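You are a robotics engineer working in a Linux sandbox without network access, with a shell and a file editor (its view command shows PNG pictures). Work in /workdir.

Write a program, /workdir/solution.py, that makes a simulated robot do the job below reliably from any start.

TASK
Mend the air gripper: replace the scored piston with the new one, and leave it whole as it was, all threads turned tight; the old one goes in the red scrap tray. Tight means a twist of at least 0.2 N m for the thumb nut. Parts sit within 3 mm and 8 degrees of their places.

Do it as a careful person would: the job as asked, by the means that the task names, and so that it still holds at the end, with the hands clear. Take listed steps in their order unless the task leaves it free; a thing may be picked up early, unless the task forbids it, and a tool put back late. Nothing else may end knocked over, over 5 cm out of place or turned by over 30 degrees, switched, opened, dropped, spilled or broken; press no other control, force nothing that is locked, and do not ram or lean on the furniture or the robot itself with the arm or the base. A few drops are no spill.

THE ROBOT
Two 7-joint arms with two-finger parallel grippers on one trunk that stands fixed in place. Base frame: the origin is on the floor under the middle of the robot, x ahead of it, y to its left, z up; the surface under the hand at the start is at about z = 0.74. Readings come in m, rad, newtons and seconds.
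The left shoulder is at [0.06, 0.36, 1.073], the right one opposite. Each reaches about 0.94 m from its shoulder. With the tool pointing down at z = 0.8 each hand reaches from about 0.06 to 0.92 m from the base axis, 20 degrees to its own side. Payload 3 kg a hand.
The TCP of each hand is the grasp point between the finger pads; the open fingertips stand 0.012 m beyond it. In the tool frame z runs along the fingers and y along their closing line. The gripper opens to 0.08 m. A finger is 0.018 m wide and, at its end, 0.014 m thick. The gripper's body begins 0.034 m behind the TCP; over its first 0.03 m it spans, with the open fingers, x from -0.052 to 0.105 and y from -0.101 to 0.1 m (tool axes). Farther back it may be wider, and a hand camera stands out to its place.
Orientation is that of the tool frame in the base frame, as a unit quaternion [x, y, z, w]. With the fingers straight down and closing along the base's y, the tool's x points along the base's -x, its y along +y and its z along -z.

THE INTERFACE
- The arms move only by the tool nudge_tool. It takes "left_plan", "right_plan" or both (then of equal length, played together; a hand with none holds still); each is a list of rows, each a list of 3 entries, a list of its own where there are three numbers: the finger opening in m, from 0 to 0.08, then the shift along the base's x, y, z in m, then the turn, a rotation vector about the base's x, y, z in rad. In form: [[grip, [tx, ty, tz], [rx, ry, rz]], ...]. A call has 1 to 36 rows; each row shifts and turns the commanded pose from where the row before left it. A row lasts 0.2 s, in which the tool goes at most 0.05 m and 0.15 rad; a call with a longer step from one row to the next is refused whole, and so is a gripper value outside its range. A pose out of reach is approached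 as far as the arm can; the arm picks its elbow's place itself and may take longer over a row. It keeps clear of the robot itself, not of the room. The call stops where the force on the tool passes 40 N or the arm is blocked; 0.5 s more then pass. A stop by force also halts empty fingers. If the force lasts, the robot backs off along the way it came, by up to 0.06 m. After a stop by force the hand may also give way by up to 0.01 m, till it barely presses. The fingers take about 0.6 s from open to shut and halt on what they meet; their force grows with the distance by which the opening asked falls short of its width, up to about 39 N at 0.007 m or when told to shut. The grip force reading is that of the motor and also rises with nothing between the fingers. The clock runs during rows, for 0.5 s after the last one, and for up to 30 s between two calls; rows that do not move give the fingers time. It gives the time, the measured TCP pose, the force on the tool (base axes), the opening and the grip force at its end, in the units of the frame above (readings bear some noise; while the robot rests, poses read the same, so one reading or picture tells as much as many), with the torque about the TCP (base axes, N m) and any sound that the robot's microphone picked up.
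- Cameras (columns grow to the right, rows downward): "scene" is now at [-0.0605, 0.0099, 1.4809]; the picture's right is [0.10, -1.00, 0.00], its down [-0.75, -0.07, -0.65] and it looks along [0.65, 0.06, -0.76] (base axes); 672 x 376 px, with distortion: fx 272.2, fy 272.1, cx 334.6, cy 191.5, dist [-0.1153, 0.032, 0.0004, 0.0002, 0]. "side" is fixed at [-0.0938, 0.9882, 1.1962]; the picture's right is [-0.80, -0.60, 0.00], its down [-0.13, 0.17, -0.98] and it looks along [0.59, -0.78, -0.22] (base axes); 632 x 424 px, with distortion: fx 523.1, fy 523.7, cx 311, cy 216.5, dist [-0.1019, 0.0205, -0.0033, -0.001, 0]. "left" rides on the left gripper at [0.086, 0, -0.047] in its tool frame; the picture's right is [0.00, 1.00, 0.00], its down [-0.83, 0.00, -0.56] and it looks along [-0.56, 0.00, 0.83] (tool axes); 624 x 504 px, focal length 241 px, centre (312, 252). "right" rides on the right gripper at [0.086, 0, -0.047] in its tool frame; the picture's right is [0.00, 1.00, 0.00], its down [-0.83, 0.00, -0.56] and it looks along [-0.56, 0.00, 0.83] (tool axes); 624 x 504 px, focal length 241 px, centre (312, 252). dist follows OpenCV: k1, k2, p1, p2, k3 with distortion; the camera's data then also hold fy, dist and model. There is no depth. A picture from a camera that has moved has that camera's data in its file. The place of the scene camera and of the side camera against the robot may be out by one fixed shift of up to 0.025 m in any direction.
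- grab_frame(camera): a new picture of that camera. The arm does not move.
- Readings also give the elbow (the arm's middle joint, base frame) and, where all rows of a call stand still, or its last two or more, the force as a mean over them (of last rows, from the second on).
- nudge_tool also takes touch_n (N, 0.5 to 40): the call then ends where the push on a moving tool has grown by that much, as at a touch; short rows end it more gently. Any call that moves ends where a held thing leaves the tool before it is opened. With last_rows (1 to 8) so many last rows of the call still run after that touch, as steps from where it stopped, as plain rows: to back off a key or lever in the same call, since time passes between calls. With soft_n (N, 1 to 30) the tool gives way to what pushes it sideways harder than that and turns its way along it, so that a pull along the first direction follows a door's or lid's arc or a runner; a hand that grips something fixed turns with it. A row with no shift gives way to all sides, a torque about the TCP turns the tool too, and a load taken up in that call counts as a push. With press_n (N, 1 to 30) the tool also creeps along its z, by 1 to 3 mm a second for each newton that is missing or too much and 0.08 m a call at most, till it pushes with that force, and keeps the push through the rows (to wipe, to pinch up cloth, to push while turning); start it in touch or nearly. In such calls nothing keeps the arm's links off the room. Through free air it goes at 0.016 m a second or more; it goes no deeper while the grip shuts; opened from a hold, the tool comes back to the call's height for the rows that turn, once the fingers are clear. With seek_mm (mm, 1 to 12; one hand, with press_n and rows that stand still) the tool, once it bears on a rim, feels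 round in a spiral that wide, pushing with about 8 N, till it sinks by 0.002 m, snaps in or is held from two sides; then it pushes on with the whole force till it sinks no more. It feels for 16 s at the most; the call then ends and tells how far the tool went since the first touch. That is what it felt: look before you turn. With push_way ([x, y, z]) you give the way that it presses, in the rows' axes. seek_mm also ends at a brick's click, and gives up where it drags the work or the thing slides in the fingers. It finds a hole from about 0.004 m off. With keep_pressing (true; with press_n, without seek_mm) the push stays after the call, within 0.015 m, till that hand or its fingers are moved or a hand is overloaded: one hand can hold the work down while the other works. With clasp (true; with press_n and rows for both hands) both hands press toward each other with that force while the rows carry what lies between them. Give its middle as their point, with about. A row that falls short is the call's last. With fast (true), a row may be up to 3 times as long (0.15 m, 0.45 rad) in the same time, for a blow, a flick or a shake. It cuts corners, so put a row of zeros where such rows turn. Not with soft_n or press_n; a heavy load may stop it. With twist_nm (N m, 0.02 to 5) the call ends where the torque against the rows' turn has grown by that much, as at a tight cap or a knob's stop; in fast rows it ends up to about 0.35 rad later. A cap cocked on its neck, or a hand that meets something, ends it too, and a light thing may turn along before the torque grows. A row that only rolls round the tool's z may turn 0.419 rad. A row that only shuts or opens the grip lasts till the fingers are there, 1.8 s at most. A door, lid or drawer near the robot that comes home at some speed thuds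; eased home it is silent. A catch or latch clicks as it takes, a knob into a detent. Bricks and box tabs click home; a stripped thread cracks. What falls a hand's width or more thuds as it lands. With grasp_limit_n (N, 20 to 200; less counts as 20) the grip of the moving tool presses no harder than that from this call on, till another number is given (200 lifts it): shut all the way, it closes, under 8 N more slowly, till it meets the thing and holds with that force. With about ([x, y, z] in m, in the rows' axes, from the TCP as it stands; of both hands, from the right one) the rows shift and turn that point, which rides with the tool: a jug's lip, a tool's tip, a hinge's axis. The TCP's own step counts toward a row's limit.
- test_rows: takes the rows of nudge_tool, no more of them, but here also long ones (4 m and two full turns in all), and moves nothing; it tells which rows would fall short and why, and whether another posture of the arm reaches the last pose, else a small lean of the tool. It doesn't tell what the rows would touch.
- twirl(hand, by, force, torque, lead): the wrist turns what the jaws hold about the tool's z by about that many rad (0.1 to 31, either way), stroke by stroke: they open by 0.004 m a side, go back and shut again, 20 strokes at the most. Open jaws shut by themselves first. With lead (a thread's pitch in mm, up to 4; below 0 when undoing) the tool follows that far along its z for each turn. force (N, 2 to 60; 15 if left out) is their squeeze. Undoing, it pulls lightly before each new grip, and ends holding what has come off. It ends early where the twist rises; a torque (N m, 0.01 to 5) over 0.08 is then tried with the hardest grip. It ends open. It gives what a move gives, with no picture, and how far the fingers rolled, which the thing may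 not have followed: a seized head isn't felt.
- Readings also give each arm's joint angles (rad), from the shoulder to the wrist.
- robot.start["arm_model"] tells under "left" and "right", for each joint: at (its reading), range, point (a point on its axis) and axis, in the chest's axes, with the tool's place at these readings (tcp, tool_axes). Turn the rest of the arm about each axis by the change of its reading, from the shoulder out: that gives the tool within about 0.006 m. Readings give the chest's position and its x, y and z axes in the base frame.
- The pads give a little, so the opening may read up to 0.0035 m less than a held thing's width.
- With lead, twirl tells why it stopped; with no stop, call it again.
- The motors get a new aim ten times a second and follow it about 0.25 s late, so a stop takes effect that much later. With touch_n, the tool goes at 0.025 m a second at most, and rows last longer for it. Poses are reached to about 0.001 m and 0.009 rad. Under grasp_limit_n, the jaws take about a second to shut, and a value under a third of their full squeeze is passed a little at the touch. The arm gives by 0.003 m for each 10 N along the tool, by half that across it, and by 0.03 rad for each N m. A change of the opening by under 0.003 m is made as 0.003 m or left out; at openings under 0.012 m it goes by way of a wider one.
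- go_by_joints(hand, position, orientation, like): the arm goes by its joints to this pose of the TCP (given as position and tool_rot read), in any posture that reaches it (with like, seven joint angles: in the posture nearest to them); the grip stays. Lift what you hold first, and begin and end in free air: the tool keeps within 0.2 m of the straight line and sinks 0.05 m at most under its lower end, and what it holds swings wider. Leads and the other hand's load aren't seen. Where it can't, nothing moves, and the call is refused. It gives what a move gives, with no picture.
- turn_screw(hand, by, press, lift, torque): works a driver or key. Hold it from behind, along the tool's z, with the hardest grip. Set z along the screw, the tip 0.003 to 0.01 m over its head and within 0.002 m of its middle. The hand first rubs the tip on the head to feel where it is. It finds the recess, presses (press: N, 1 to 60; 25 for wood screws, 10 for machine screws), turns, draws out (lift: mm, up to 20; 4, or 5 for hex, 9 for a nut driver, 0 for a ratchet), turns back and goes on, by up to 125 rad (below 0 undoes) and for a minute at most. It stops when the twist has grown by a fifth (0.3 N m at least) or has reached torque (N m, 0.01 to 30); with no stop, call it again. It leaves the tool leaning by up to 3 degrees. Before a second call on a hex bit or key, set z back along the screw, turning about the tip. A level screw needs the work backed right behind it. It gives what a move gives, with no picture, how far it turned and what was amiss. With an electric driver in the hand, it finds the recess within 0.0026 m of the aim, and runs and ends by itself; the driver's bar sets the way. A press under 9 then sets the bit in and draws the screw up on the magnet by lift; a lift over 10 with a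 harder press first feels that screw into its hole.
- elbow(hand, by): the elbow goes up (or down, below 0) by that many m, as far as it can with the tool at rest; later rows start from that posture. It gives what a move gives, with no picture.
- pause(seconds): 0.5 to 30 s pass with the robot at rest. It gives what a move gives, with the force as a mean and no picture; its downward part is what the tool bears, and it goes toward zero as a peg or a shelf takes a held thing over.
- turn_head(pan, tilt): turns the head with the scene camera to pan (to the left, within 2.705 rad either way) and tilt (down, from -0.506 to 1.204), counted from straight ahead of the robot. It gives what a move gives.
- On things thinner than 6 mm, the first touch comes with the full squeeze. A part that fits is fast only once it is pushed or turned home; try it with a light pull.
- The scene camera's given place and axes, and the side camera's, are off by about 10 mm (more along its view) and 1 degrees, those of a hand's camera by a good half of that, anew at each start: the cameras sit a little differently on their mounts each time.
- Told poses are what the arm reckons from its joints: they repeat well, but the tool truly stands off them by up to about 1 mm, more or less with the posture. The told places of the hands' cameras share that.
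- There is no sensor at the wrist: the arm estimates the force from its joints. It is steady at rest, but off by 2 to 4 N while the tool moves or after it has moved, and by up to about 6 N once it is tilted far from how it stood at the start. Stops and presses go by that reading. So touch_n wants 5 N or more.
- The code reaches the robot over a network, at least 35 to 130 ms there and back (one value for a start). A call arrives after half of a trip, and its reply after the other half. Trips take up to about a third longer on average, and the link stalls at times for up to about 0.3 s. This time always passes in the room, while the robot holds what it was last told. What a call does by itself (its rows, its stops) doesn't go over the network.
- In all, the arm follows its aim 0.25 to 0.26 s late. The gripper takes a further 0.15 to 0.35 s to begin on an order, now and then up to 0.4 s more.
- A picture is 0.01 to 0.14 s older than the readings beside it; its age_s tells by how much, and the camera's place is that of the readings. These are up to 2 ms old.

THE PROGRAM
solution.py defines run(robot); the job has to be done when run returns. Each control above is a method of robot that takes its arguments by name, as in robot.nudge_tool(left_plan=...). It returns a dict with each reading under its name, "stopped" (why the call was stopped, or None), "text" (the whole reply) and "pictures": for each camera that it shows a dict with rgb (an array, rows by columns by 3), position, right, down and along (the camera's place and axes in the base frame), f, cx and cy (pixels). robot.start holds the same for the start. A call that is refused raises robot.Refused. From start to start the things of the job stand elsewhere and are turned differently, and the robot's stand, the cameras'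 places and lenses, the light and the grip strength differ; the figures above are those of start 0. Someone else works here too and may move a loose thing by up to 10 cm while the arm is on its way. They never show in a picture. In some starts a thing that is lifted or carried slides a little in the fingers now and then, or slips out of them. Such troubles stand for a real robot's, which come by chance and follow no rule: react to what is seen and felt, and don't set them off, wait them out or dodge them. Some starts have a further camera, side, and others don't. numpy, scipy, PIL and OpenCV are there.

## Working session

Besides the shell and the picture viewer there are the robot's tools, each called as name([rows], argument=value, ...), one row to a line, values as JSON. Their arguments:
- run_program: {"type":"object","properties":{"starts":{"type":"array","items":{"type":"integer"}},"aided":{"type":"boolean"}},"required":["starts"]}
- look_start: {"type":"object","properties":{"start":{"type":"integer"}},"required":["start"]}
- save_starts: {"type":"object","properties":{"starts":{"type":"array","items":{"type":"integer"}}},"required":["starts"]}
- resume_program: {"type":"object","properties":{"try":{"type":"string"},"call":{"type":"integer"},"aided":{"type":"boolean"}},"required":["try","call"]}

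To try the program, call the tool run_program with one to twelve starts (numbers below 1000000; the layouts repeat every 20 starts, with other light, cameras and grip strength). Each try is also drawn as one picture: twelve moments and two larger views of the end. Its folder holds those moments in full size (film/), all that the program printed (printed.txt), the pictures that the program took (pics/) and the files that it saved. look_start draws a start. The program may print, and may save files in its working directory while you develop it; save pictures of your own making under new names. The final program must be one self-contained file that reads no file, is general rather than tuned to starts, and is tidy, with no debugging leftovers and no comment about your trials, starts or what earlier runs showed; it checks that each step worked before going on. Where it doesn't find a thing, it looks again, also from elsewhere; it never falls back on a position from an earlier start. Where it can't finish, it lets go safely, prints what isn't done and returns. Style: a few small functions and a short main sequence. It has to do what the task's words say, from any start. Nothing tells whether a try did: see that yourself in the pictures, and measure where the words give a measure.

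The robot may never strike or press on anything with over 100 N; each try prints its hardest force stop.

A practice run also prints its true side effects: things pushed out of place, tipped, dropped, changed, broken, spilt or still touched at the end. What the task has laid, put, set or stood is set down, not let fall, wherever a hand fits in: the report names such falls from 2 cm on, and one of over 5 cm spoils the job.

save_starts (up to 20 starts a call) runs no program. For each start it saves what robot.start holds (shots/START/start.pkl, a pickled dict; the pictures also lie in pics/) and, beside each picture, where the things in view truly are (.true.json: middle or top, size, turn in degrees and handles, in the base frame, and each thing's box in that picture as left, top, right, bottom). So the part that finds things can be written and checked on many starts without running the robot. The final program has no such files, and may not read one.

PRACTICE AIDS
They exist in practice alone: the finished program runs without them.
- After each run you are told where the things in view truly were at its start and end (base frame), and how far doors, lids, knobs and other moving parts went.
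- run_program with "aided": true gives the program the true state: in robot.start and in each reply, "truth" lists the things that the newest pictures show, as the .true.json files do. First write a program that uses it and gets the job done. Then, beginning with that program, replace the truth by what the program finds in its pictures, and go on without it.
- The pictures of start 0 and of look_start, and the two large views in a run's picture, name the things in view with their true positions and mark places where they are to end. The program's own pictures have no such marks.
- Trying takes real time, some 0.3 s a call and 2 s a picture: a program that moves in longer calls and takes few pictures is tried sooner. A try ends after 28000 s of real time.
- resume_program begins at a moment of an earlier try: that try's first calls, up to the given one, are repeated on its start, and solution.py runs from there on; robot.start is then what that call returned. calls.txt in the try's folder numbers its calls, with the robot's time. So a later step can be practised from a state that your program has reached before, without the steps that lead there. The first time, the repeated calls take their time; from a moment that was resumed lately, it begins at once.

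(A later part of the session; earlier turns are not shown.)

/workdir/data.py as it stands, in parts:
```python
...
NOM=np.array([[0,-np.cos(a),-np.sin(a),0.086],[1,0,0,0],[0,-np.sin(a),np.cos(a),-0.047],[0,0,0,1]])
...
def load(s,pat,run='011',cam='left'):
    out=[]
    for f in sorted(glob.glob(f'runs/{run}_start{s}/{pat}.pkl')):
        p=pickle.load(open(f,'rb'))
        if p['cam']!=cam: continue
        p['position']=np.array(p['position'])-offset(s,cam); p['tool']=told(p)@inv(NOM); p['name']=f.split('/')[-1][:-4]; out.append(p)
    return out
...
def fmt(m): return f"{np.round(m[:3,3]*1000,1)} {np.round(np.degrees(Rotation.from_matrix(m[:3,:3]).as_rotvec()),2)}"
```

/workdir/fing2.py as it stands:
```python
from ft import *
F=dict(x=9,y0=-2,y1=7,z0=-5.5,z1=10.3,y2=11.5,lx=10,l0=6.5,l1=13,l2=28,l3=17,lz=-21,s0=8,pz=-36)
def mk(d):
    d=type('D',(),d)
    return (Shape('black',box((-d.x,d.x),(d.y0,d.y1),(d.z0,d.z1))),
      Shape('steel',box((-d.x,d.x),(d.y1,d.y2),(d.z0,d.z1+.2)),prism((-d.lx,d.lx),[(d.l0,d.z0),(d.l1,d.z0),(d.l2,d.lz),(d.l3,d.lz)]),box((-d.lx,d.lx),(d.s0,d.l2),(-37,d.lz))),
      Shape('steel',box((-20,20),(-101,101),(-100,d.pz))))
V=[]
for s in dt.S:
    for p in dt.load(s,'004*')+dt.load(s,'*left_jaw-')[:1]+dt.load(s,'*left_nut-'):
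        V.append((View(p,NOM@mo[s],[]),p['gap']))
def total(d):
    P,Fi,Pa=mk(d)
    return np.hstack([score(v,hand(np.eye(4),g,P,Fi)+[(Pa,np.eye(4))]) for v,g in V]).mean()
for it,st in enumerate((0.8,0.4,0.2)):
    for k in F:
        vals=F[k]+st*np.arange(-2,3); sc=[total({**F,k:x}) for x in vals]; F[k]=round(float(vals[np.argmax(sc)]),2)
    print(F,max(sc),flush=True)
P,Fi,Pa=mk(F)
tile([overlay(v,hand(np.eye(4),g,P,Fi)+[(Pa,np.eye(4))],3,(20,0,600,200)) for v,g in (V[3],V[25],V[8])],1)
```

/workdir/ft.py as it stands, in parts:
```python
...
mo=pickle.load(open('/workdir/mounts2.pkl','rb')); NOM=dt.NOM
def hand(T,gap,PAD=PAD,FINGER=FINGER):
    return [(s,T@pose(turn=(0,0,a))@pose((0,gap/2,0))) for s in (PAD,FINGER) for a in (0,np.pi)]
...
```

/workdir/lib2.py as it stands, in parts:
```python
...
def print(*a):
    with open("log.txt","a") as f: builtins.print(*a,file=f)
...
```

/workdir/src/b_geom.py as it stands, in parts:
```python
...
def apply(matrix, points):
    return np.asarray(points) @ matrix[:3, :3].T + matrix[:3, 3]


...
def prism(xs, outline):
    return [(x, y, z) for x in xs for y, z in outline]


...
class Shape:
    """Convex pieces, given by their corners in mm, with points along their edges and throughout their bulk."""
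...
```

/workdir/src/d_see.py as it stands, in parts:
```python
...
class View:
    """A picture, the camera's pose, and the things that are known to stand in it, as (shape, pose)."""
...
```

View /workdir/v/a.png

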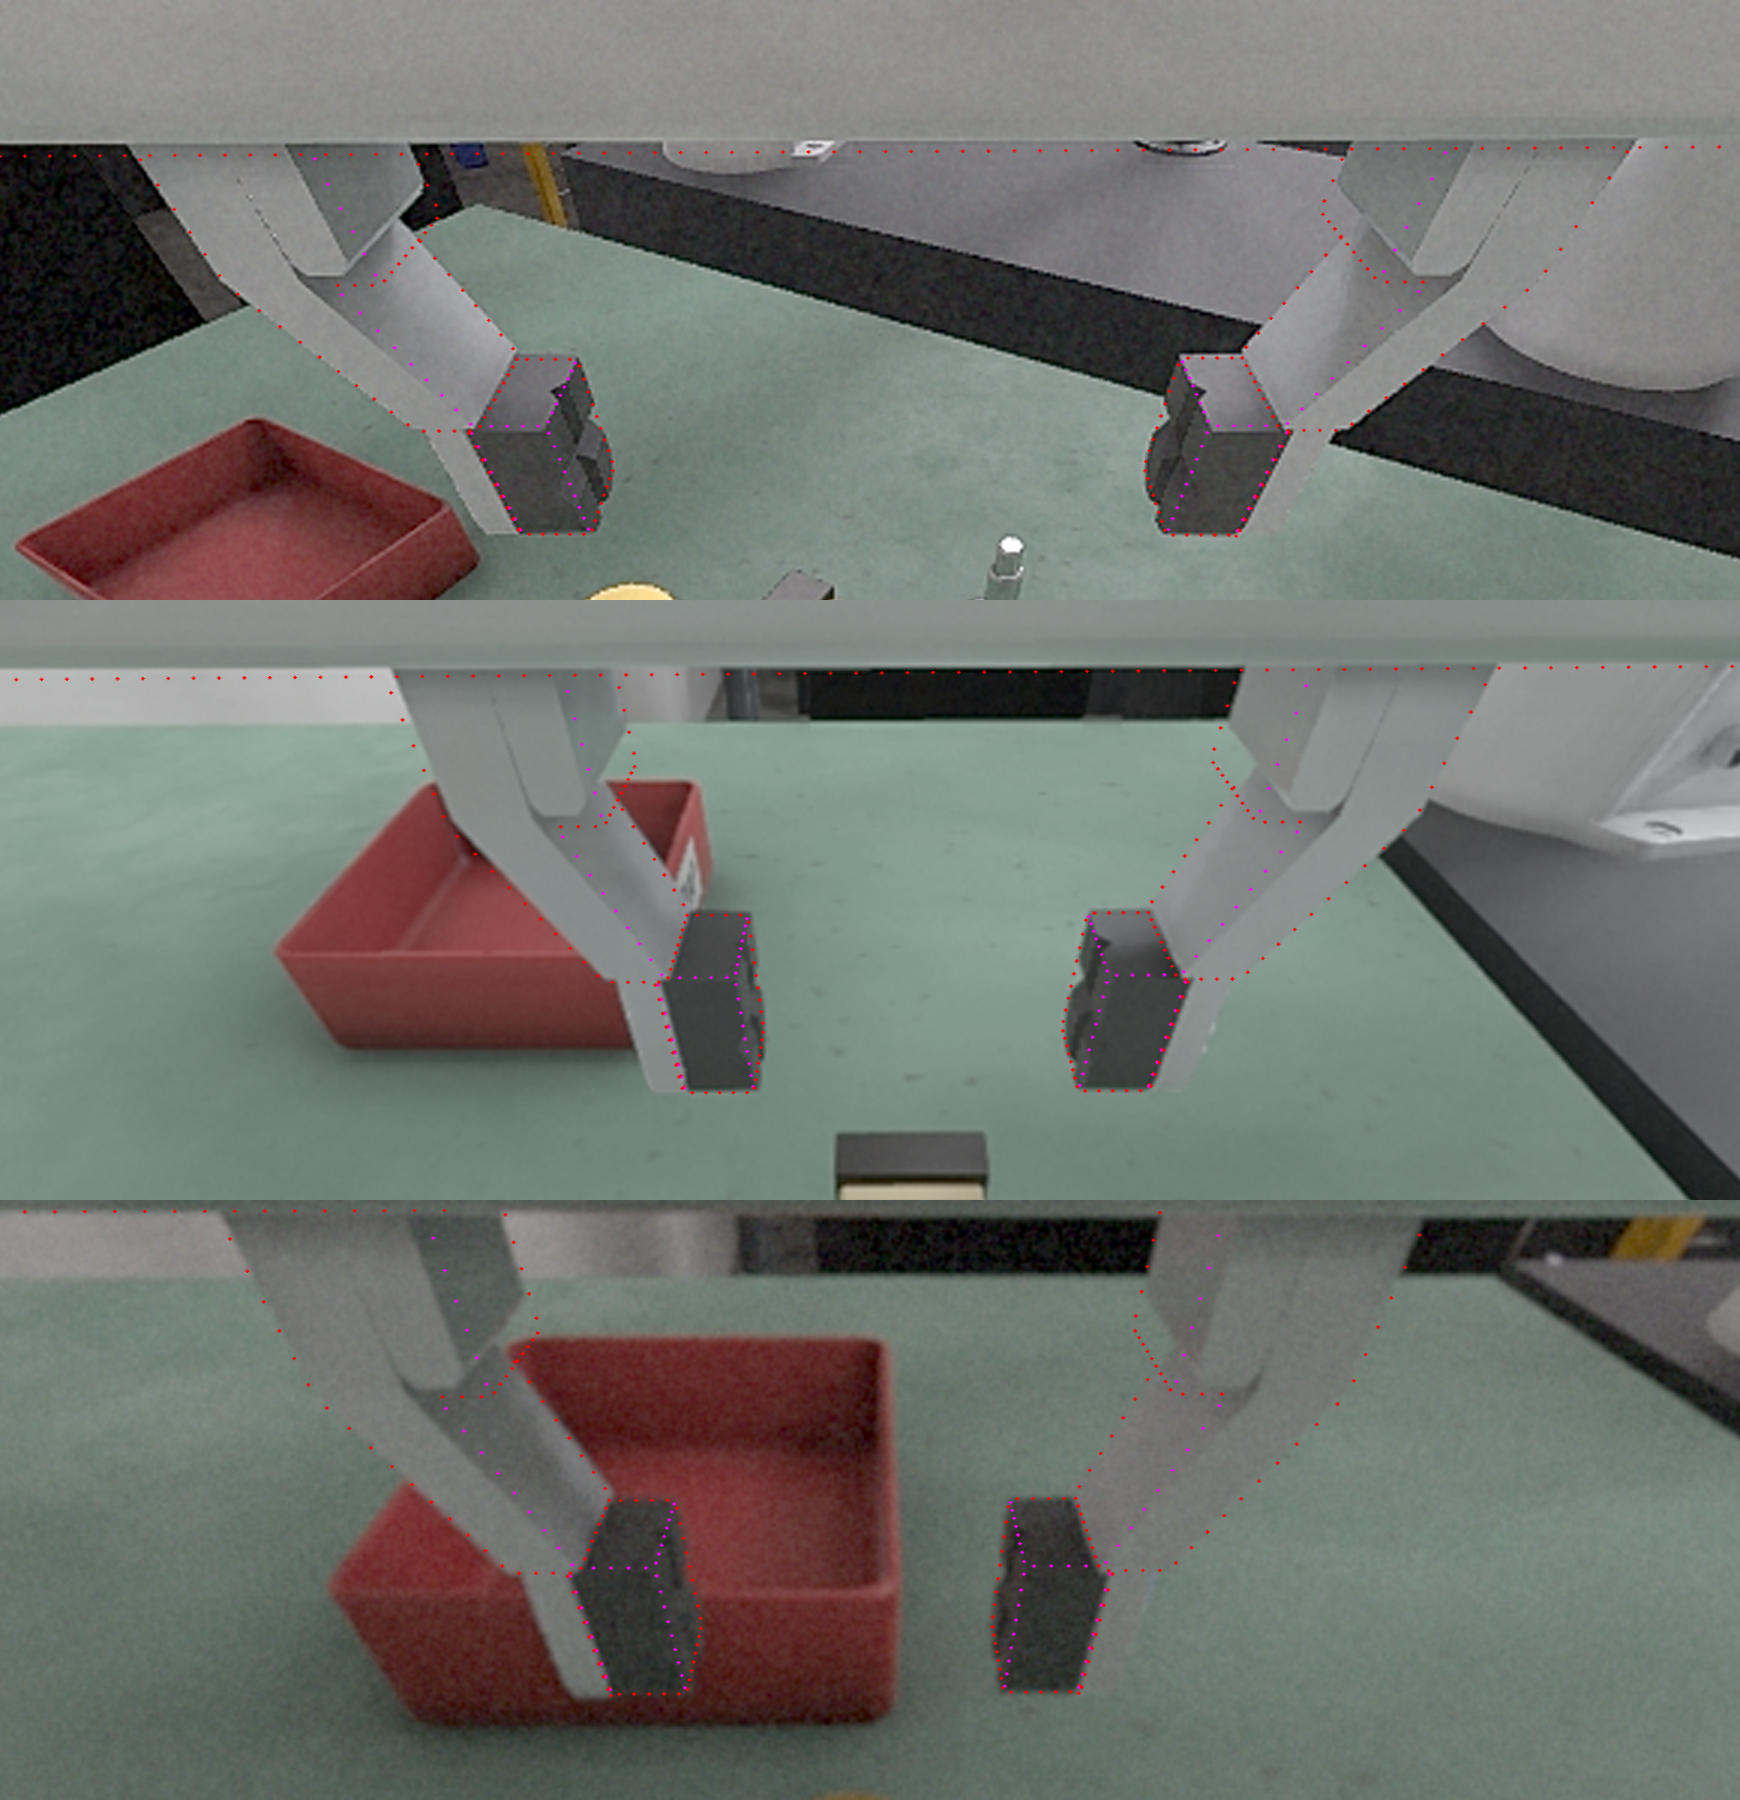

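```bash
cd /workdir; sed -i "s/^F=dict.*/F=dict(x=7.8,y0=0.2,y1=9.6,z0=-5.7,z1=10.5,y2=14.3,lx=8.4,l0=8.3,l1=15.2,l2=26.8,l3=18,lz=-21.8,s0=12,pz=-36.5)/" fing2.py; time timeout 400 python3 fing2.py
```

```text
{'x': 8.6, 'y0': 0.2, 'y1': 9.6, 'z0': -5.7, 'z1': 9.7, 'y2': 15.1, 'lx': 9.2, 'l0': 8.3, 'l1': 15.2, 'l2': 26.8, 'l3': 16.4, 'lz': -23.4, 's0': 12.0, 'pz': -35.7} 0.5389350229234814
{'x': 8.6, 'y0': 0.2, 'y1': 9.6, 'z0': -5.7, 'z1': 9.7, 'y2': 14.7, 'lx': 9.6, 'l0': 8.3, 'l1': 15.2, 'l2': 26.4, 'l3': 17.2, 'lz': -23.4, 's0': 12.0, 'pz': -35.7} 0.5517248040610396
{'x': 8.6, 'y0': 0.0, 'y1': 9.6, 'z0': -5.7, 'z1': 9.7, 'y2': 14.7, 'lx': 9.8, 'l0': 8.5, 'l1': 15.2, 'l2': 26.4, 'l3': 17.6, 'lz': -23.4, 's0': 12.0, 'pz': -35.9} 0.5632494718889144
real	0m22.068s
user	0m21.889s
sys	0m0.484s
```

View /workdir/v/a.png

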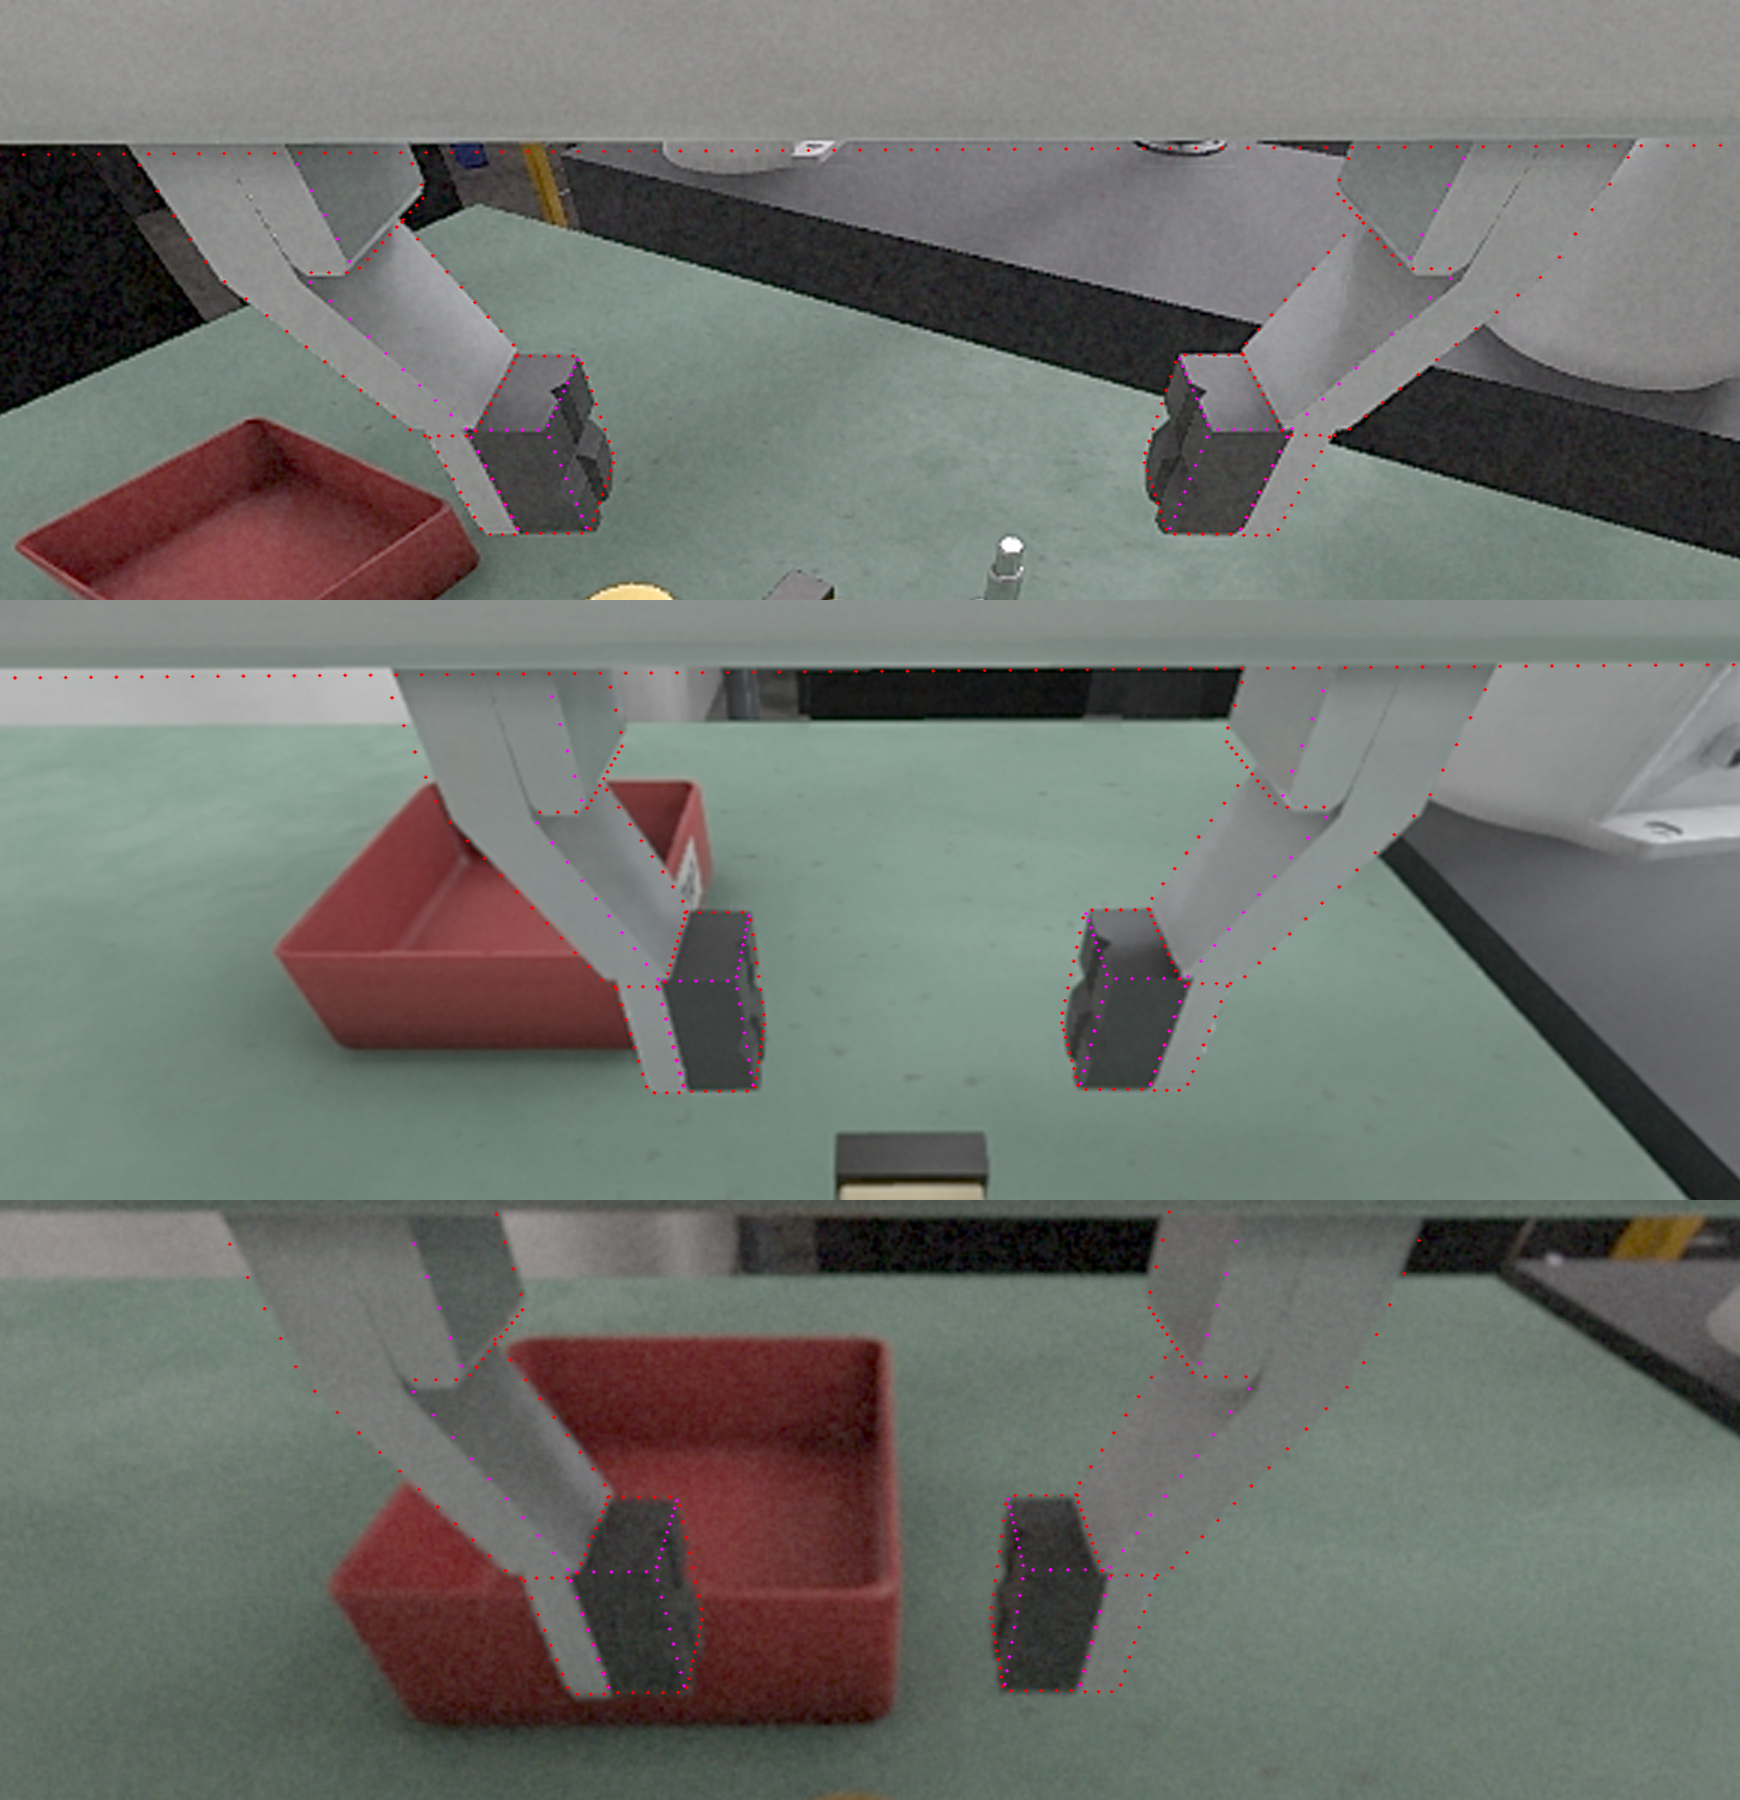

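```bash
cd /workdir; python3 - <<'E'
s=open('src/c_shapes.py').read()
i=s.index('PAD = ')
s=s[:i]+'''PAD = Shape("black", box((-8.6, 8.6), (0, 9.6), (-5.7, 9.7)))
FINGER = Shape("steel", box((-8.6, 8.6), (9.6, 14.7), (-5.7, 9.9)), box((-9.8, 9.8), (12, 26.4), (-37, -23.4)),
               prism((-9.8, 9.8), [(8.5, -5.7), (15.2, -5.7), (26.4, -23.4), (17.6, -23.4)]))
PALM = Shape("steel", box((-20, 20), (-101, 101), (-100, -36)))
'''
open('src/c_shapes.py','w').write(s)
E
cat > t1.py <<'E'
from ft import *
for s in dt.S:
    for p in dt.load(s,'001*')+dt.load(s,'002*')+dt.load(s,'004*'):
        t0=time.time()
        v=View(p,NOM.copy(),[]); items=hand(np.eye(4),p['gap'])+[(PALM,np.eye(4))]
        m,sc=fit([v],items,np.eye(4),[5*MM]*3+[0.3*DEG]*3,blurs=(8,8,5,5,3,3,1.5,1.5,0.7,0.7,0.7,0.7))
        # camera = inv(m)@NOM
        est=inv(m)@NOM; ref=NOM@mo[s]
        e=est@inv(ref)
        print(s,p['name'],round(sc,2),dt.fmt(e),'at 60mm',np.round((apply(e,[0,0,0.06])-[0,0,0.06])*1000,1),round(time.time()-t0,2))
E
timeout 400 python3 t1.py
```

```text
0 001_survey 0.73 [ 0.4  0.2 -0.1] [ 0.03 -0.03 -0.2 ] at 60mm [ 0.4  0.1 -0.1] 0.27
0 002_cal0 0.7 [ 0.5  0.1 -0. ] [ 0.04  0.21 -0.25] at 60mm [ 0.7  0.1 -0. ] 0.26
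0 004_cal2 0.71 [0.3 0.2 0. ] [ 0.05  0.11 -0.24] at 60mm [0.5 0.1 0. ] 0.25
2 001_survey 0.8 [-0.4  0.2  0.2] [ 0.32 -0.45  0.51] at 60mm [-0.9 -0.1  0.2] 0.27
2 002_cal0 0.73 [-0.4  0.2  0.3] [ 0.35 -0.44  0.59] at 60mm [-0.8 -0.1  0.2] 0.27
2 004_cal2 0.74 [-0.4  0.3  0.3] [ 0.35 -0.37  0.55] at 60mm [-0.8 -0.1  0.3] 0.27
3 001_survey 0.63 [-0.3 -0.1 -0.4] [ 0.03 -0.06 -0.3 ] at 60mm [-0.4 -0.2 -0.4] 0.31
3 002_cal0 0.6 [-0.3 -0.1 -0.4] [ 0.1  -0.08 -0.21] at 60mm [-0.4 -0.2 -0.4] 0.28
3 004_cal2 0.63 [-0.2 -0.2 -0.3] [ 0.09  0.23 -0.29] at 60mm [ 0.1 -0.3 -0.3] 0.27
5 001_survey 0.7 [-0.6  0.5 -0.2] [0.25 0.02 0.36] at 60mm [-0.5  0.2 -0.2] 0.25
5 002_cal0 0.68 [-0.4  0.5 -0.1] [0.23 0.26 0.49] at 60mm [-0.1  0.3 -0.1] 0.26
5 004_cal2 0.7 [-0.5  0.4 -0.1] [0.24 0.04 0.35] at 60mm [-0.4  0.1 -0.1] 0.25
6 001_survey 0.69 [-0.7 -0.1  0. ] [0.07 0.32 0.3 ] at 60mm [-0.4 -0.2  0. ] 0.26
6 002_cal0 0.66 [-0.7 -0.2  0.1] [0.02 0.27 0.16] at 60mm [-0.4 -0.2  0.1] 0.27
6 004_cal2 0.75 [-0.8 -0.2  0.1] [0.03 0.37 0.23] at 60mm [-0.4 -0.3  0.1] 0.26
8 001_survey 0.71 [-0.8 -0.4  0.3] [0.32 0.31 0.1 ] at 60mm [-0.4 -0.7  0.3] 0.28
8 002_cal0 0.7 [-0.7 -0.5  0.3] [0.36 0.48 0.26] at 60mm [-0.2 -0.9  0.3] 0.27
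8 004_cal2 0.77 [-0.7 -0.5  0.3] [0.34 0.57 0.19] at 60mm [-0.1 -0.9  0.3] 0.27
10 001_survey 0.71 [-0.2 -0.6  0.2] [0.09 0.67 0.15] at 60mm [ 0.5 -0.7  0.2] 0.25
10 002_cal0 0.68 [-0.1 -0.7  0.2] [0.1  0.76 0.04] at 60mm [ 0.7 -0.8  0.2] 0.25
10 004_cal2 0.73 [-0.2 -0.6  0.3] [0.12 0.75 0.09] at 60mm [ 0.6 -0.8  0.3] 0.26
13 001_survey 0.65 [ 0.2  0.4 -0.1] [-0.08 -0.03 -0.05] at 60mm [ 0.2  0.5 -0.1] 0.29
13 002_cal0 0.66 [ 0.4  0.3 -0.1] [-0.07 -0.05 -0.11] at 60mm [ 0.3  0.4 -0.1] 0.28
13 004_cal2 0.73 [ 0.4  0.2 -0.1] [-0.1   0.1  -0.11] at 60mm [ 0.5  0.3 -0.1] 0.28
14 001_survey 0.71 [-0.5  0.4  0.3] [0.12 0.02 0.1 ] at 60mm [-0.4  0.2  0.3] 0.32
14 002_cal0 0.74 [-0.2  0.4  0.2] [0.2  0.05 0.11] at 60mm [-0.2  0.2  0.2] 0.31
14 004_cal2 0.74 [-0.3  0.4  0.3] [0.17 0.15 0.17] at 60mm [-0.2  0.2  0.3] 0.33
15 001_survey 0.72 [-0.6 -0.1 -0. ] [ 0.02  0.07 -0.21] at 60mm [-0.6 -0.1 -0. ] 0.32
15 002_cal0 0.68 [-0.6 -0.2 -0. ] [ 0.04  0.1  -0.1 ] at 60mm [-0.5 -0.2 -0. ] 0.32
15 004_cal2 0.73 [-0.5 -0.2 -0.1] [ 0.04  0.08 -0.07] at 60mm [-0.4 -0.2 -0.1] 0.32
17 001_survey 0.67 [-0.2 -0.1 -1.3] [-0.11 -0.8  -0.05] at 60mm [-1.   0.  -1.3] 0.33
17 002_cal0 0.64 [-0.3 -0.2 -1.3] [-0.14 -0.9  -0.02] at 60mm [-1.3 -0.1 -1.3] 0.31
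17 004_cal2 0.71 [-0.1 -0.2 -1.3] [-0.08 -0.7  -0.08] at 60mm [-0.8 -0.1 -1.3] 0.32
19 001_survey 0.68 [-0.3 -0.5  0.2] [-0.   -0.55  0.05] at 60mm [-0.8 -0.5  0.2] 0.32
19 002_cal0 0.68 [-0.1 -0.5  0.2] [ 0.05 -0.48  0.03] at 60mm [-0.6 -0.5  0.2] 0.32
19 004_cal2 0.63 [-0.  -0.5  0.3] [-0.   -0.33  0.18] at 60mm [-0.3 -0.5  0.3] 0.34
```

```bash
cd /workdir; grep -n "def tpose" -A14 models.py; grep -n "def things" -A22 models.py; python3 - <<'E'
import pickle
p=pickle.load(open('runs/011_start15/034_over_new.pkl','rb'))
for t in p['truth']: print(t)
p=pickle.load(open('runs/011_start15/001_survey.pkl','rb'))
for t in p['truth']: print(t)
E
grep -n "LOST\|SLID\|MISS\|MOVED\|ABORT" runs/011_*/log.txt runs/007*/log.txt | cut -c1-150; sed -n '/started/,$p' runs/011_start15/log.txt | cut -c1-200 | sed -n 1,45p
```

```text
18:def tpose(t,h):
19-    return pose(t['centre'],(0,0,np.radians(t['yaw']+90)))@pose((0,0,-h/2))
20-NAMES={'thumb nut':('nut',.021),'cover plate':('cover',.008),'guide plate':('guide',.034),'gripper jaw':('jaw',.078),'new piston':('piston',.06),'scored piston':('piston',.06),'brass wedge':('wedge',.017)}
21-def things(pic,G):
22-    out=[('body',pose((*G,TABLE)))]
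23-    for t in pic['truth']:
24-        if t['name'] in NAMES and t['tilt']<3:
25-            n,h=NAMES[t['name']]; T=tpose(t,h)
26-            if n=='jaw': T=T@pose(turn=(0,0,np.pi))
27-            out.append((n,T))
28-    return out
29-def seated(G,M=None):
30-    A=pose((*G,TABLE))
31-    return [('body',A),('guide',A@pose((0,0,.056))),('cover',A@pose((0,0,.09))),('wedge',A@pose((0,0,.0712))),
32-      ('nut',A@pose((0,.07,.098))),('nut',A@pose((0,-.07,.098))),('jaw',A@pose((0,.0305,.068))),('jaw',A@pose((0,-.0305,.068),(0,0,np.pi)))]
21:def things(pic,G):
22-    out=[('body',pose((*G,TABLE)))]
23-    for t in pic['truth']:
24-        if t['name'] in NAMES and t['tilt']<3:
25-            n,h=NAMES[t['name']]; T=tpose(t,h)
26-            if n=='jaw': T=T@pose(turn=(0,0,np.pi))
27-            out.append((n,T))
28-    return out
29-def seated(G,M=None):
30-    A=pose((*G,TABLE))
31-    return [('body',A),('guide',A@pose((0,0,.056))),('cover',A@pose((0,0,.09))),('wedge',A@pose((0,0,.0712))),
32-      ('nut',A@pose((0,.07,.098))),('nut',A@pose((0,-.07,.098))),('jaw',A@pose((0,.0305,.068))),('jaw',A@pose((0,-.0305,.068),(0,0,np.pi)))]
33-def overlay(v,items,M=M,s=2,crop=None,extra=()):
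34-    im=cv2.resize((255*(v.rgb[:,:,::-1]/255.)**0.6).astype(np.uint8),None,fx=s,fy=s,interpolation=cv2.INTER_CUBIC)
35-    sc=[(M[n] if isinstance(n,str) else n,T) for n,T in items]
36-    for sh,T in sc:
37-        p,uv,n,rim=v.edges(sh,T,sc+list(extra))
38-        for q,r in zip(uv,rim): cv2.circle(im,tuple(np.round(((q+0.5)*s-0.5)*16).astype(int)),16,(0,0,255) if r else (255,0,255),-1,cv2.LINE_AA,4)
39-    im=im[::-1,::-1]
40-    if crop: im=im[int(crop[1]*s):int(crop[3]*s),int(crop[0]*s):int(crop[2]*s)]
41-    return im.copy()
{'name': 'new piston', 'centre': [0.57, 0.05, 0.836], 'size': [0.04, 0.04, 0.06], 'yaw': 113.0, 'tilt': 0, 'foot_top_z': [0.806, 0.866]}
{'name': 'guide plate', 'centre': [0.3, 0.15, 0.757], 'size': [0.17, 0.054, 0.034], 'yaw': -90.0, 'tilt': 0, 'foot_top_z': [0.74, 0.774]}
{'name': 'gripper jaw', 'centre': [0.42, -0.09, 0.779], 'size': [0.039, 0.024, 0.078], 'yaw': -90.0, 'tilt': 0, 'foot_top_z': [0.74, 0.818]}
{'name': 'gripper jaw', 'centre': [0.51, 0.271, 0.779], 'size': [0.039, 0.024, 0.078], 'yaw': 90.0, 'tilt': 0, 'foot_top_z': [0.74, 0.818]}
{'name': 'cover plate', 'centre': [0.41, 0.189, 0.744], 'size': [0.17, 0.054, 0.008], 'yaw': -90.0, 'tilt': 0, 'foot_top_z': [0.74, 0.748]}
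{'name': 'thumb nut', 'centre': [0.51, 0.211, 0.75], 'size': [0.026, 0.026, 0.021], 'yaw': -73.0, 'tilt': 0, 'foot_top_z': [0.74, 0.761]}
{'name': 'thumb nut', 'centre': [0.509, -0.161, 0.75], 'size': [0.026, 0.026, 0.021], 'yaw': -146.0, 'tilt': 0, 'foot_top_z': [0.74, 0.761]}
{'name': 'scored piston', 'centre': [0.56, -0.292, 0.758], 'size': [0.04, 0.04, 0.06], 'yaw': 120.0, 'tilt': 108, 'foot_top_z': [0.726, 0.789]}
{'name': 'scrap', 'top': [0.56, -0.29, 0.744], 'size': [0.144, 0.114], 'yaw': -90.0}
{'name': 'leaflet', 'centre': [0.781, 0.136, 0.873], 'size': [0.42, 0.193, 0.265], 'yaw': -106.0, 'tilt': 0, 'foot_top_z': [0.74, 1.005]}
{'name': 'red scrap tray', 'centre': [0.56, -0.29, 0.757], 'size': [0.15, 0.12, 0.035], 'yaw': -90.0, 'tilt': 0, 'foot_top_z': [0.74, 0.775]}
{'name': 'new piston', 'centre': [0.422, 0.058, 0.77], 'size': [0.04, 0.04, 0.06], 'yaw': 113.0, 'tilt': 0, 'foot_top_z': [0.74, 0.8]}
{'name': 'guide plate', 'centre': [0.57, 0.05, 0.813], 'size': [0.17, 0.054, 0.034], 'yaw': -90.0, 'tilt': 0, 'foot_top_z': [0.796, 0.83]}
{'name': 'brass wedge', 'centre': [0.57, 0.05, 0.82], 'size': [0.036, 0.024, 0.017], 'yaw': -90.0, 'tilt': 0, 'foot_top_z': [0.811, 0.828]}
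{'name': 'gripper jaw', 'centre': [0.57, 0.019, 0.847], 'size': [0.039, 0.024, 0.078], 'yaw': -90.0, 'tilt': 0, 'foot_top_z': [0.808, 0.886]}
{'name': 'gripper jaw', 'centre': [0.57, 0.08, 0.847], 'size': [0.039, 0.024, 0.078], 'yaw': 90.0, 'tilt': 0, 'foot_top_z': [0.808, 0.886]}
{'name': 'cover plate', 'centre': [0.57, 0.05, 0.834], 'size': [0.17, 0.054, 0.008], 'yaw': -90.0, 'tilt': 0, 'foot_top_z': [0.83, 0.838]}
{'name': 'thumb nut', 'centre': [0.57, 0.12, 0.848], 'size': [0.026, 0.026, 0.021], 'yaw': -90.0, 'tilt': 0, 'foot_top_z': [0.838, 0.859]}
{'name': 'thumb nut', 'centre': [0.57, -0.02, 0.848], 'size': [0.026, 0.026, 0.021], 'yaw': -90.0, 'tilt': 0, 'foot_top_z': [0.838, 0.859]}
{'name': 'scrap', 'top': [0.56, -0.29, 0.744], 'size': [0.144, 0.114], 'yaw': -90.0}
{'name': 'red scrap tray', 'centre': [0.56, -0.29, 0.757], 'size': [0.15, 0.12, 0.035], 'yaw': -90.0, 'tilt': 0, 'foot_top_z': [0.74, 0.775]}
{'name': 'leaflet', 'centre': [0.781, 0.136, 0.873], 'size': [0.42, 0.193, 0.265], 'yaw': -106.0, 'tilt': 0, 'foot_top_z': [0.74, 1.005]}
runs/011_start0/log.txt:61:!!!! SLID cover
runs/011_start0/log.txt:115:!!!! SLID old
runs/011_start0/log.txt:126:!!!! MISSED new
runs/011_start0/log.txt:133:!!!! MISSED new
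runs/011_start0/log.txt:136:ABORT new
runs/011_start10/log.txt:27:!!!! SLID nut+
runs/011_start10/log.txt:30:!!!! LOST nut+
runs/011_start10/log.txt:119:!!!! SLID old
runs/011_start10/log.txt:134:!!!! LOST new
runs/011_start10/log.txt:141:!!!! MOVED new 0.012041594578792305
runs/011_start10/log.txt:150:!!!! SLID new
runs/011_start10/log.txt:165:!!!! SLID guide
runs/011_start10/log.txt:180:!!!! SLID jaw-
runs/011_start10/log.txt:195:!!!! SLID jaw+
runs/011_start13/log.txt:116:!!!! SLID old
runs/011_start14/log.txt:61:!!!! SLID cover
runs/011_start14/log.txt:115:!!!! SLID old
runs/011_start14/log.txt:126:!!!! MISSED new
runs/011_start14/log.txt:133:!!!! MISSED new
runs/011_start14/log.txt:136:ABORT new
runs/011_start15/log.txt:115:!!!! SLID old
runs/011_start17/log.txt:60:!!!! SLID cover
runs/011_start17/log.txt:116:!!!! SLID old
runs/011_start17/log.txt:226:!!!! LOST nut+
runs/011_start17/log.txt:233:!!!! MOVED nut+ 0.09360689077199401
runs/011_start17/log.txt:234:ABORT nut+
runs/011_start19/log.txt:115:!!!! SLID old
runs/011_start2/log.txt:114:!!!! SLID old
runs/011_start2/log.txt:125:!!!! MISSED new
runs/011_start2/log.txt:132:!!!! MISSED new
runs/011_start2/log.txt:135:ABORT new
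runs/011_start3/log.txt:112:!!!! LOST old
runs/011_start3/log.txt:119:!!!! MOVED old 0.023622023622035453
runs/011_start3/log.txt:128:!!!! SLID new
runs/011_start3/log.txt:156:!!!! SLID jaw-
runs/011_start3/log.txt:167:!!!! MISSED jaw+
runs/011_start3/log.txt:176:!!!! LOST jaw+
runs/011_start3/log.txt:181:ABORT jaw+
runs/011_start5/log.txt:99:!!!! SLID guide
runs/011_start5/log.txt:116:!!!! SLID old
runs/011_start5/log.txt:133:!!!! SLID new
runs/011_start5/log.txt:148:!!!! SLID guide
runs/011_start5/log.txt:163:!!!! SLID jaw-
runs/011_start5/log.txt:178:!!!! SLID jaw+
runs/011_start5/log.txt:206:!!!! SLID nut-
runs/011_start5/log.txt:214:ABORT screw
runs/011_start6/log.txt:99:!!!! SLID guide
runs/011_start6/log.txt:116:!!!! SLID old
runs/011_start8/log.txt:115:!!!! SLID old
runs/011_start8/log.txt:130:!!!! LOST new
runs/011_start8/log.txt:137:!!!! MOVED new 0.02137755832643197
  PIC 055_started nut [570, -20, 856] y155 t0
[3 strokes] t=320.4 p=[570.1 -20.2 857.8] e=[0.1 -0.2 -0.0] rv=[-0.0 0.2 -149.0] F=[0.9 -0.5 1.0] M=[0.10 -0.02 -0.07] gap=24.4 gf=44.3 
[3 strokes] t=328.1 p=[570.0 -20.3 858.7] e=[0.0 -0.3 1.3] rv=[-0.0 -0.0 -148.8] F=[0.4 0.8 1.8] M=[0.16 0.01 -0.07] gap=24.4 gf=43.6 
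[3 strokes] t=335.9 p=[569.4 -20.8 858.0] e=[-0.6 -0.8 1.1] rv=[-0.2 0.2 -149.0] F=[-2.3 0.2 0.5] M=[-0.06 0.15 0.01] gap=24.6 gf=43.8 
[3 strokes] t=343.6 p=[569.5 -20.4 858.8] e=[-0.5 -0.4 2.4] rv=[0.2 -0.0 -148.6] F=[-1.5 -0.8 0.9] M=[0.20 -0.07 -0.09] gap=24.7 gf=43.6 
[3 strokes] t=351.4 p=[569.3 -20.6 858.4] e=[-0.7 -0.6 2.4] rv=[-0.2 -0.0 -148.7] F=[-3.3 0.0 -0.3] M=[0.14 -0.08 0.03] gap=25.0 gf=43.5 
  PIC 056_screwed nut [570, -20, 850] y-85 t0
[back] t=353.9 p=[570.0 -20.3 858.4] e=[0.0 -0.3 2.2] rv=[0.0 -0.2 -31.1] F=[1.2 1.9 1.0] M=[-0.01 0.07 0.01] gap=24.4 gf=44.1 
[stroke] t=355.4 p=[569.8 -20.4 857.9] e=[-0.2 -0.4 2.1] rv=[0.3 -0.0 -148.6] F=[2.0 -1.1 1.1] M=[0.13 0.02 -0.08] gap=24.4 gf=43.9 
[back] t=357.9 p=[569.8 -20.2 858.6] e=[-0.2 -0.2 2.5] rv=[-0.1 -0.2 -31.2] F=[-2.2 1.3 0.5] M=[0.04 -0.15 -0.02] gap=24.4 gf=44.0 
[stroke] t=359.4 p=[570.1 -20.2 858.2] e=[0.1 -0.2 2.5] rv=[-0.0 -0.0 -148.9] F=[-2.5 1.5 1.7] M=[0.17 -0.16 -0.03] gap=24.4 gf=44.0 
[back] t=361.9 p=[570.1 -20.4 858.5] e=[0.1 -0.4 2.6] rv=[-0.1 -0.1 -31.0] F=[1.0 0.6 0.3] M=[-0.07 0.15 -0.18] gap=24.4 gf=43.4 
[stroke] t=363.8 p=[569.9 -20.4 858.1] e=[-0.1 -0.4 2.6] rv=[0.2 -0.0 -148.9] F=[1.8 -1.8 0.6] M=[0.19 0.14 0.04] gap=24.4 gf=43.5 
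[back] t=366.3 p=[570.2 -20.5 858.6] e=[0.2 -0.5 2.7] rv=[-0.2 -0.2 -31.3] F=[1.8 0.7 0.8] M=[0.04 0.14 -0.04] gap=24.6 gf=44.2 
[stroke] t=367.4 p=[570.4 -21.6 858.9] e=[0.0 0.0 0.0] rv=[0.0 -0.1 -69.9] F=[2.8 -3.7 0.7] M=[-0.07 0.06 -0.17] gap=24.8 gf=43.7 stopped in row 3: the torque grew by the amount asked
[rest] t=368.6 p=[570.4 -21.6 858.9] e=[0.0 0.0 0.0] rv=[0.0 -0.1 -69.6] F=[5.3 -4.1 0.6] M=[0.03 0.20 0.03] gap=24.6 gf=43.7 
  PIC 057_tight nut [570, -20, 848] y-109 t0
[grip] t=369.8 p=[570.4 -20.6 858.7] e=[0.0 1.0 -0.2] rv=[0.0 -0.1 -69.6] F=[1.8 -0.1 0.7] M=[-0.02 0.13 -0.11] gap=34.6 gf=0.1 
  PIC 058_tight2 
[go] t=370.8 p=[570.0 -20.7 918.7] e=[-0.4 0.9 -0.2] rv=[0.0 -0.1 -69.6] F=[0.5 -0.4 -0.7] M=[-0.01 0.07 0.00] gap=34.6 gf=0.1 
[go] t=373.4 p=[509.2 211.3 804.1] e=[-0.8 1.3 0.3] rv=[0.1 0.1 -90.2] F=[-1.1 -2.4 1.0] M=[0.26 -0.09 0.00] gap=39.6 gf=0.1 
  PIC 059_look_nut+ 
[go] t=374.8 p=[509.8 211.3 753.7] e=[-0.2 0.3 0.4] rv=[0.3 0.1 -90.2] F=[0.5 -1.0 0.2] M=[0.09 -0.04 0.14] gap=39.6 gf=0.1 
[grip] t=375.9 p=[509.6 211.4 752.8] e=[-0.4 0.4 -0.5] rv=[0.1 0.1 -90.0] F=[0.4 -0.7 0.1] M=[0.04 -0.01 0.11] gap=24.4 gf=44.1 
  PIC 060_grip_nut+ nut [510, 211, 751] y-73 t0
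[carry] t=379.7 p=[569.6 120.0 871.6] e=[-0.4 -0.0 -0.2] rv=[0.0 -0.1 -31.6] F=[0.2 -0.1 0.0] M=[0.05 0.07 -0.07] gap=24.4 gf=44.0 
  PIC 061_over_nut+ nut [570, 120, 869] y-14 t0
   in hand [0.4 0.  0.7] 0
[down nut+] t=382.0 p=[569.5 120.2 858.4] e=[-0.5 0.2 0.0] rv=[-0.1 -0.1 -31.4] F=[-0.2 -0.3 0.7] M=[0.08 -0.08 0.01] gap=24.4 gf=44.8 stopped in row 7: TOUCH
   short by -1.9
[first] t=383.7 p=[570.8 120.1 858.1] e=[0.8 0.1 2.1] rv=[-0.0 -0.0 -148.3] F=[2.5 -2.8 3.1] M=[0.14 0.13 0.10] gap=24.4 gf=43.6 
[pull] t=384.5 p=[570.8 120.1 858.1] e=[0.8 0.1 -3.0] rv=[-0.0 -0.0 -148.4] F=[5.5 -4.0 -8.0] M=[0.13 0.00 0.11] gap=24.4 gf=44.1 
  PIC 062_started nut [570, 120, 856] y-132 t0
[3 strokes] t=393.0 p=[570.3 119.8 858.1] e=[0.3 -0.2 0.4] rv=[0.2 -0.2 -148.9] F=[-0.7 -3.1 0.2] M=[0.00 -0.01 0.09] gap=24.4 gf=44.9 
[3 strokes] t=400.8 p=[570.2 119.8 858.9] e=[0.2 -0.2 1.7] rv=[0.3 -0.2 -148.8] F=[-1.6 -2.9 0.6] M=[-0.08 -0.09 0.03] gap=25.0 gf=44.2 
[3 strokes] t=408.5 p=[570.5 120.0 858.5] e=[0.5 -0.0 1.7] rv=[0.5 -0.0 -148.8] F=[3.3 -1.3 0.4] M=[0.09 0.06 0.02] gap=24.7 gf=43.7 
[3 strokes] t=416.4 p=[570.3 120.0 858.0] e=[0.3 -0.0 1.6] rv=[0.2 0.2 -148.9] F=[-1.3 -1.6 -0.4] M=[0.09 -0.10 -0.07] gap=25.0 gf=44.2 
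[3 strokes] t=424.1 p=[570.4 119.9 858.6] e=[0.4 -0.1 2.7] rv=[0.3 0.2 -148.7] F=[-0.9 -2.5 2.3] M=[-0.04 0.04 0.01] gap=25.0 gf=43.9 
  PIC 063_screwed nut [570, 120, 850] y-30 t0
[back] t=426.6 p=[569.9 119.9 858.9] e=[-0.1 -0.1 2.7] rv=[-0.1 0.1 -31.1] F=[2.0 -2.2 1.1] M=[-0.13 0.15 -0.10] gap=25.0 gf=43.9 
[stroke] t=428.2 p=[570.4 119.9 858.5] e=[0.4 -0.1 2.7] rv=[0.5 0.2 -148.8] F=[-1.4 -2.1 2.7] M=[0.18 0.07 0.01] gap=25.0 gf=43.9 
[back] t=430.8 p=[569.6 120.1 859.0] e=[-0.4 0.1 2.9] rv=[-0.1 0.0 -31.1] F=[-3.0 -1.9 3.6] M=[0.03 -0.10 -0.04] gap=24.8 gf=44.0 
[stroke] t=432.3 p=[570.6 120.0 858.8] e=[0.6 -0.0 3.2] rv=[0.2 0.2 -148.7] F=[1.7 -1.5 2.2] M=[0.04 -0.01 0.02] gap=24.8 gf=43.5 
[back] t=434.8 p=[569.7 119.9 858.4] e=[-0.3 -0.1 2.5] rv=[0.0 0.2 -31.3] F=[0.4 -0.4 1.9] M=[-0.04 0.15 0.02] gap=24.4 gf=43.7 
[stroke] t=436.3 p=[570.5 120.0 858.1] e=[0.5 -0.0 2.6] rv=[0.2 0.2 -148.4] F=[2.1 -0.3 1.3] M=[0.04 -0.05 -0.01] gap=24.4 gf=44.0 
```

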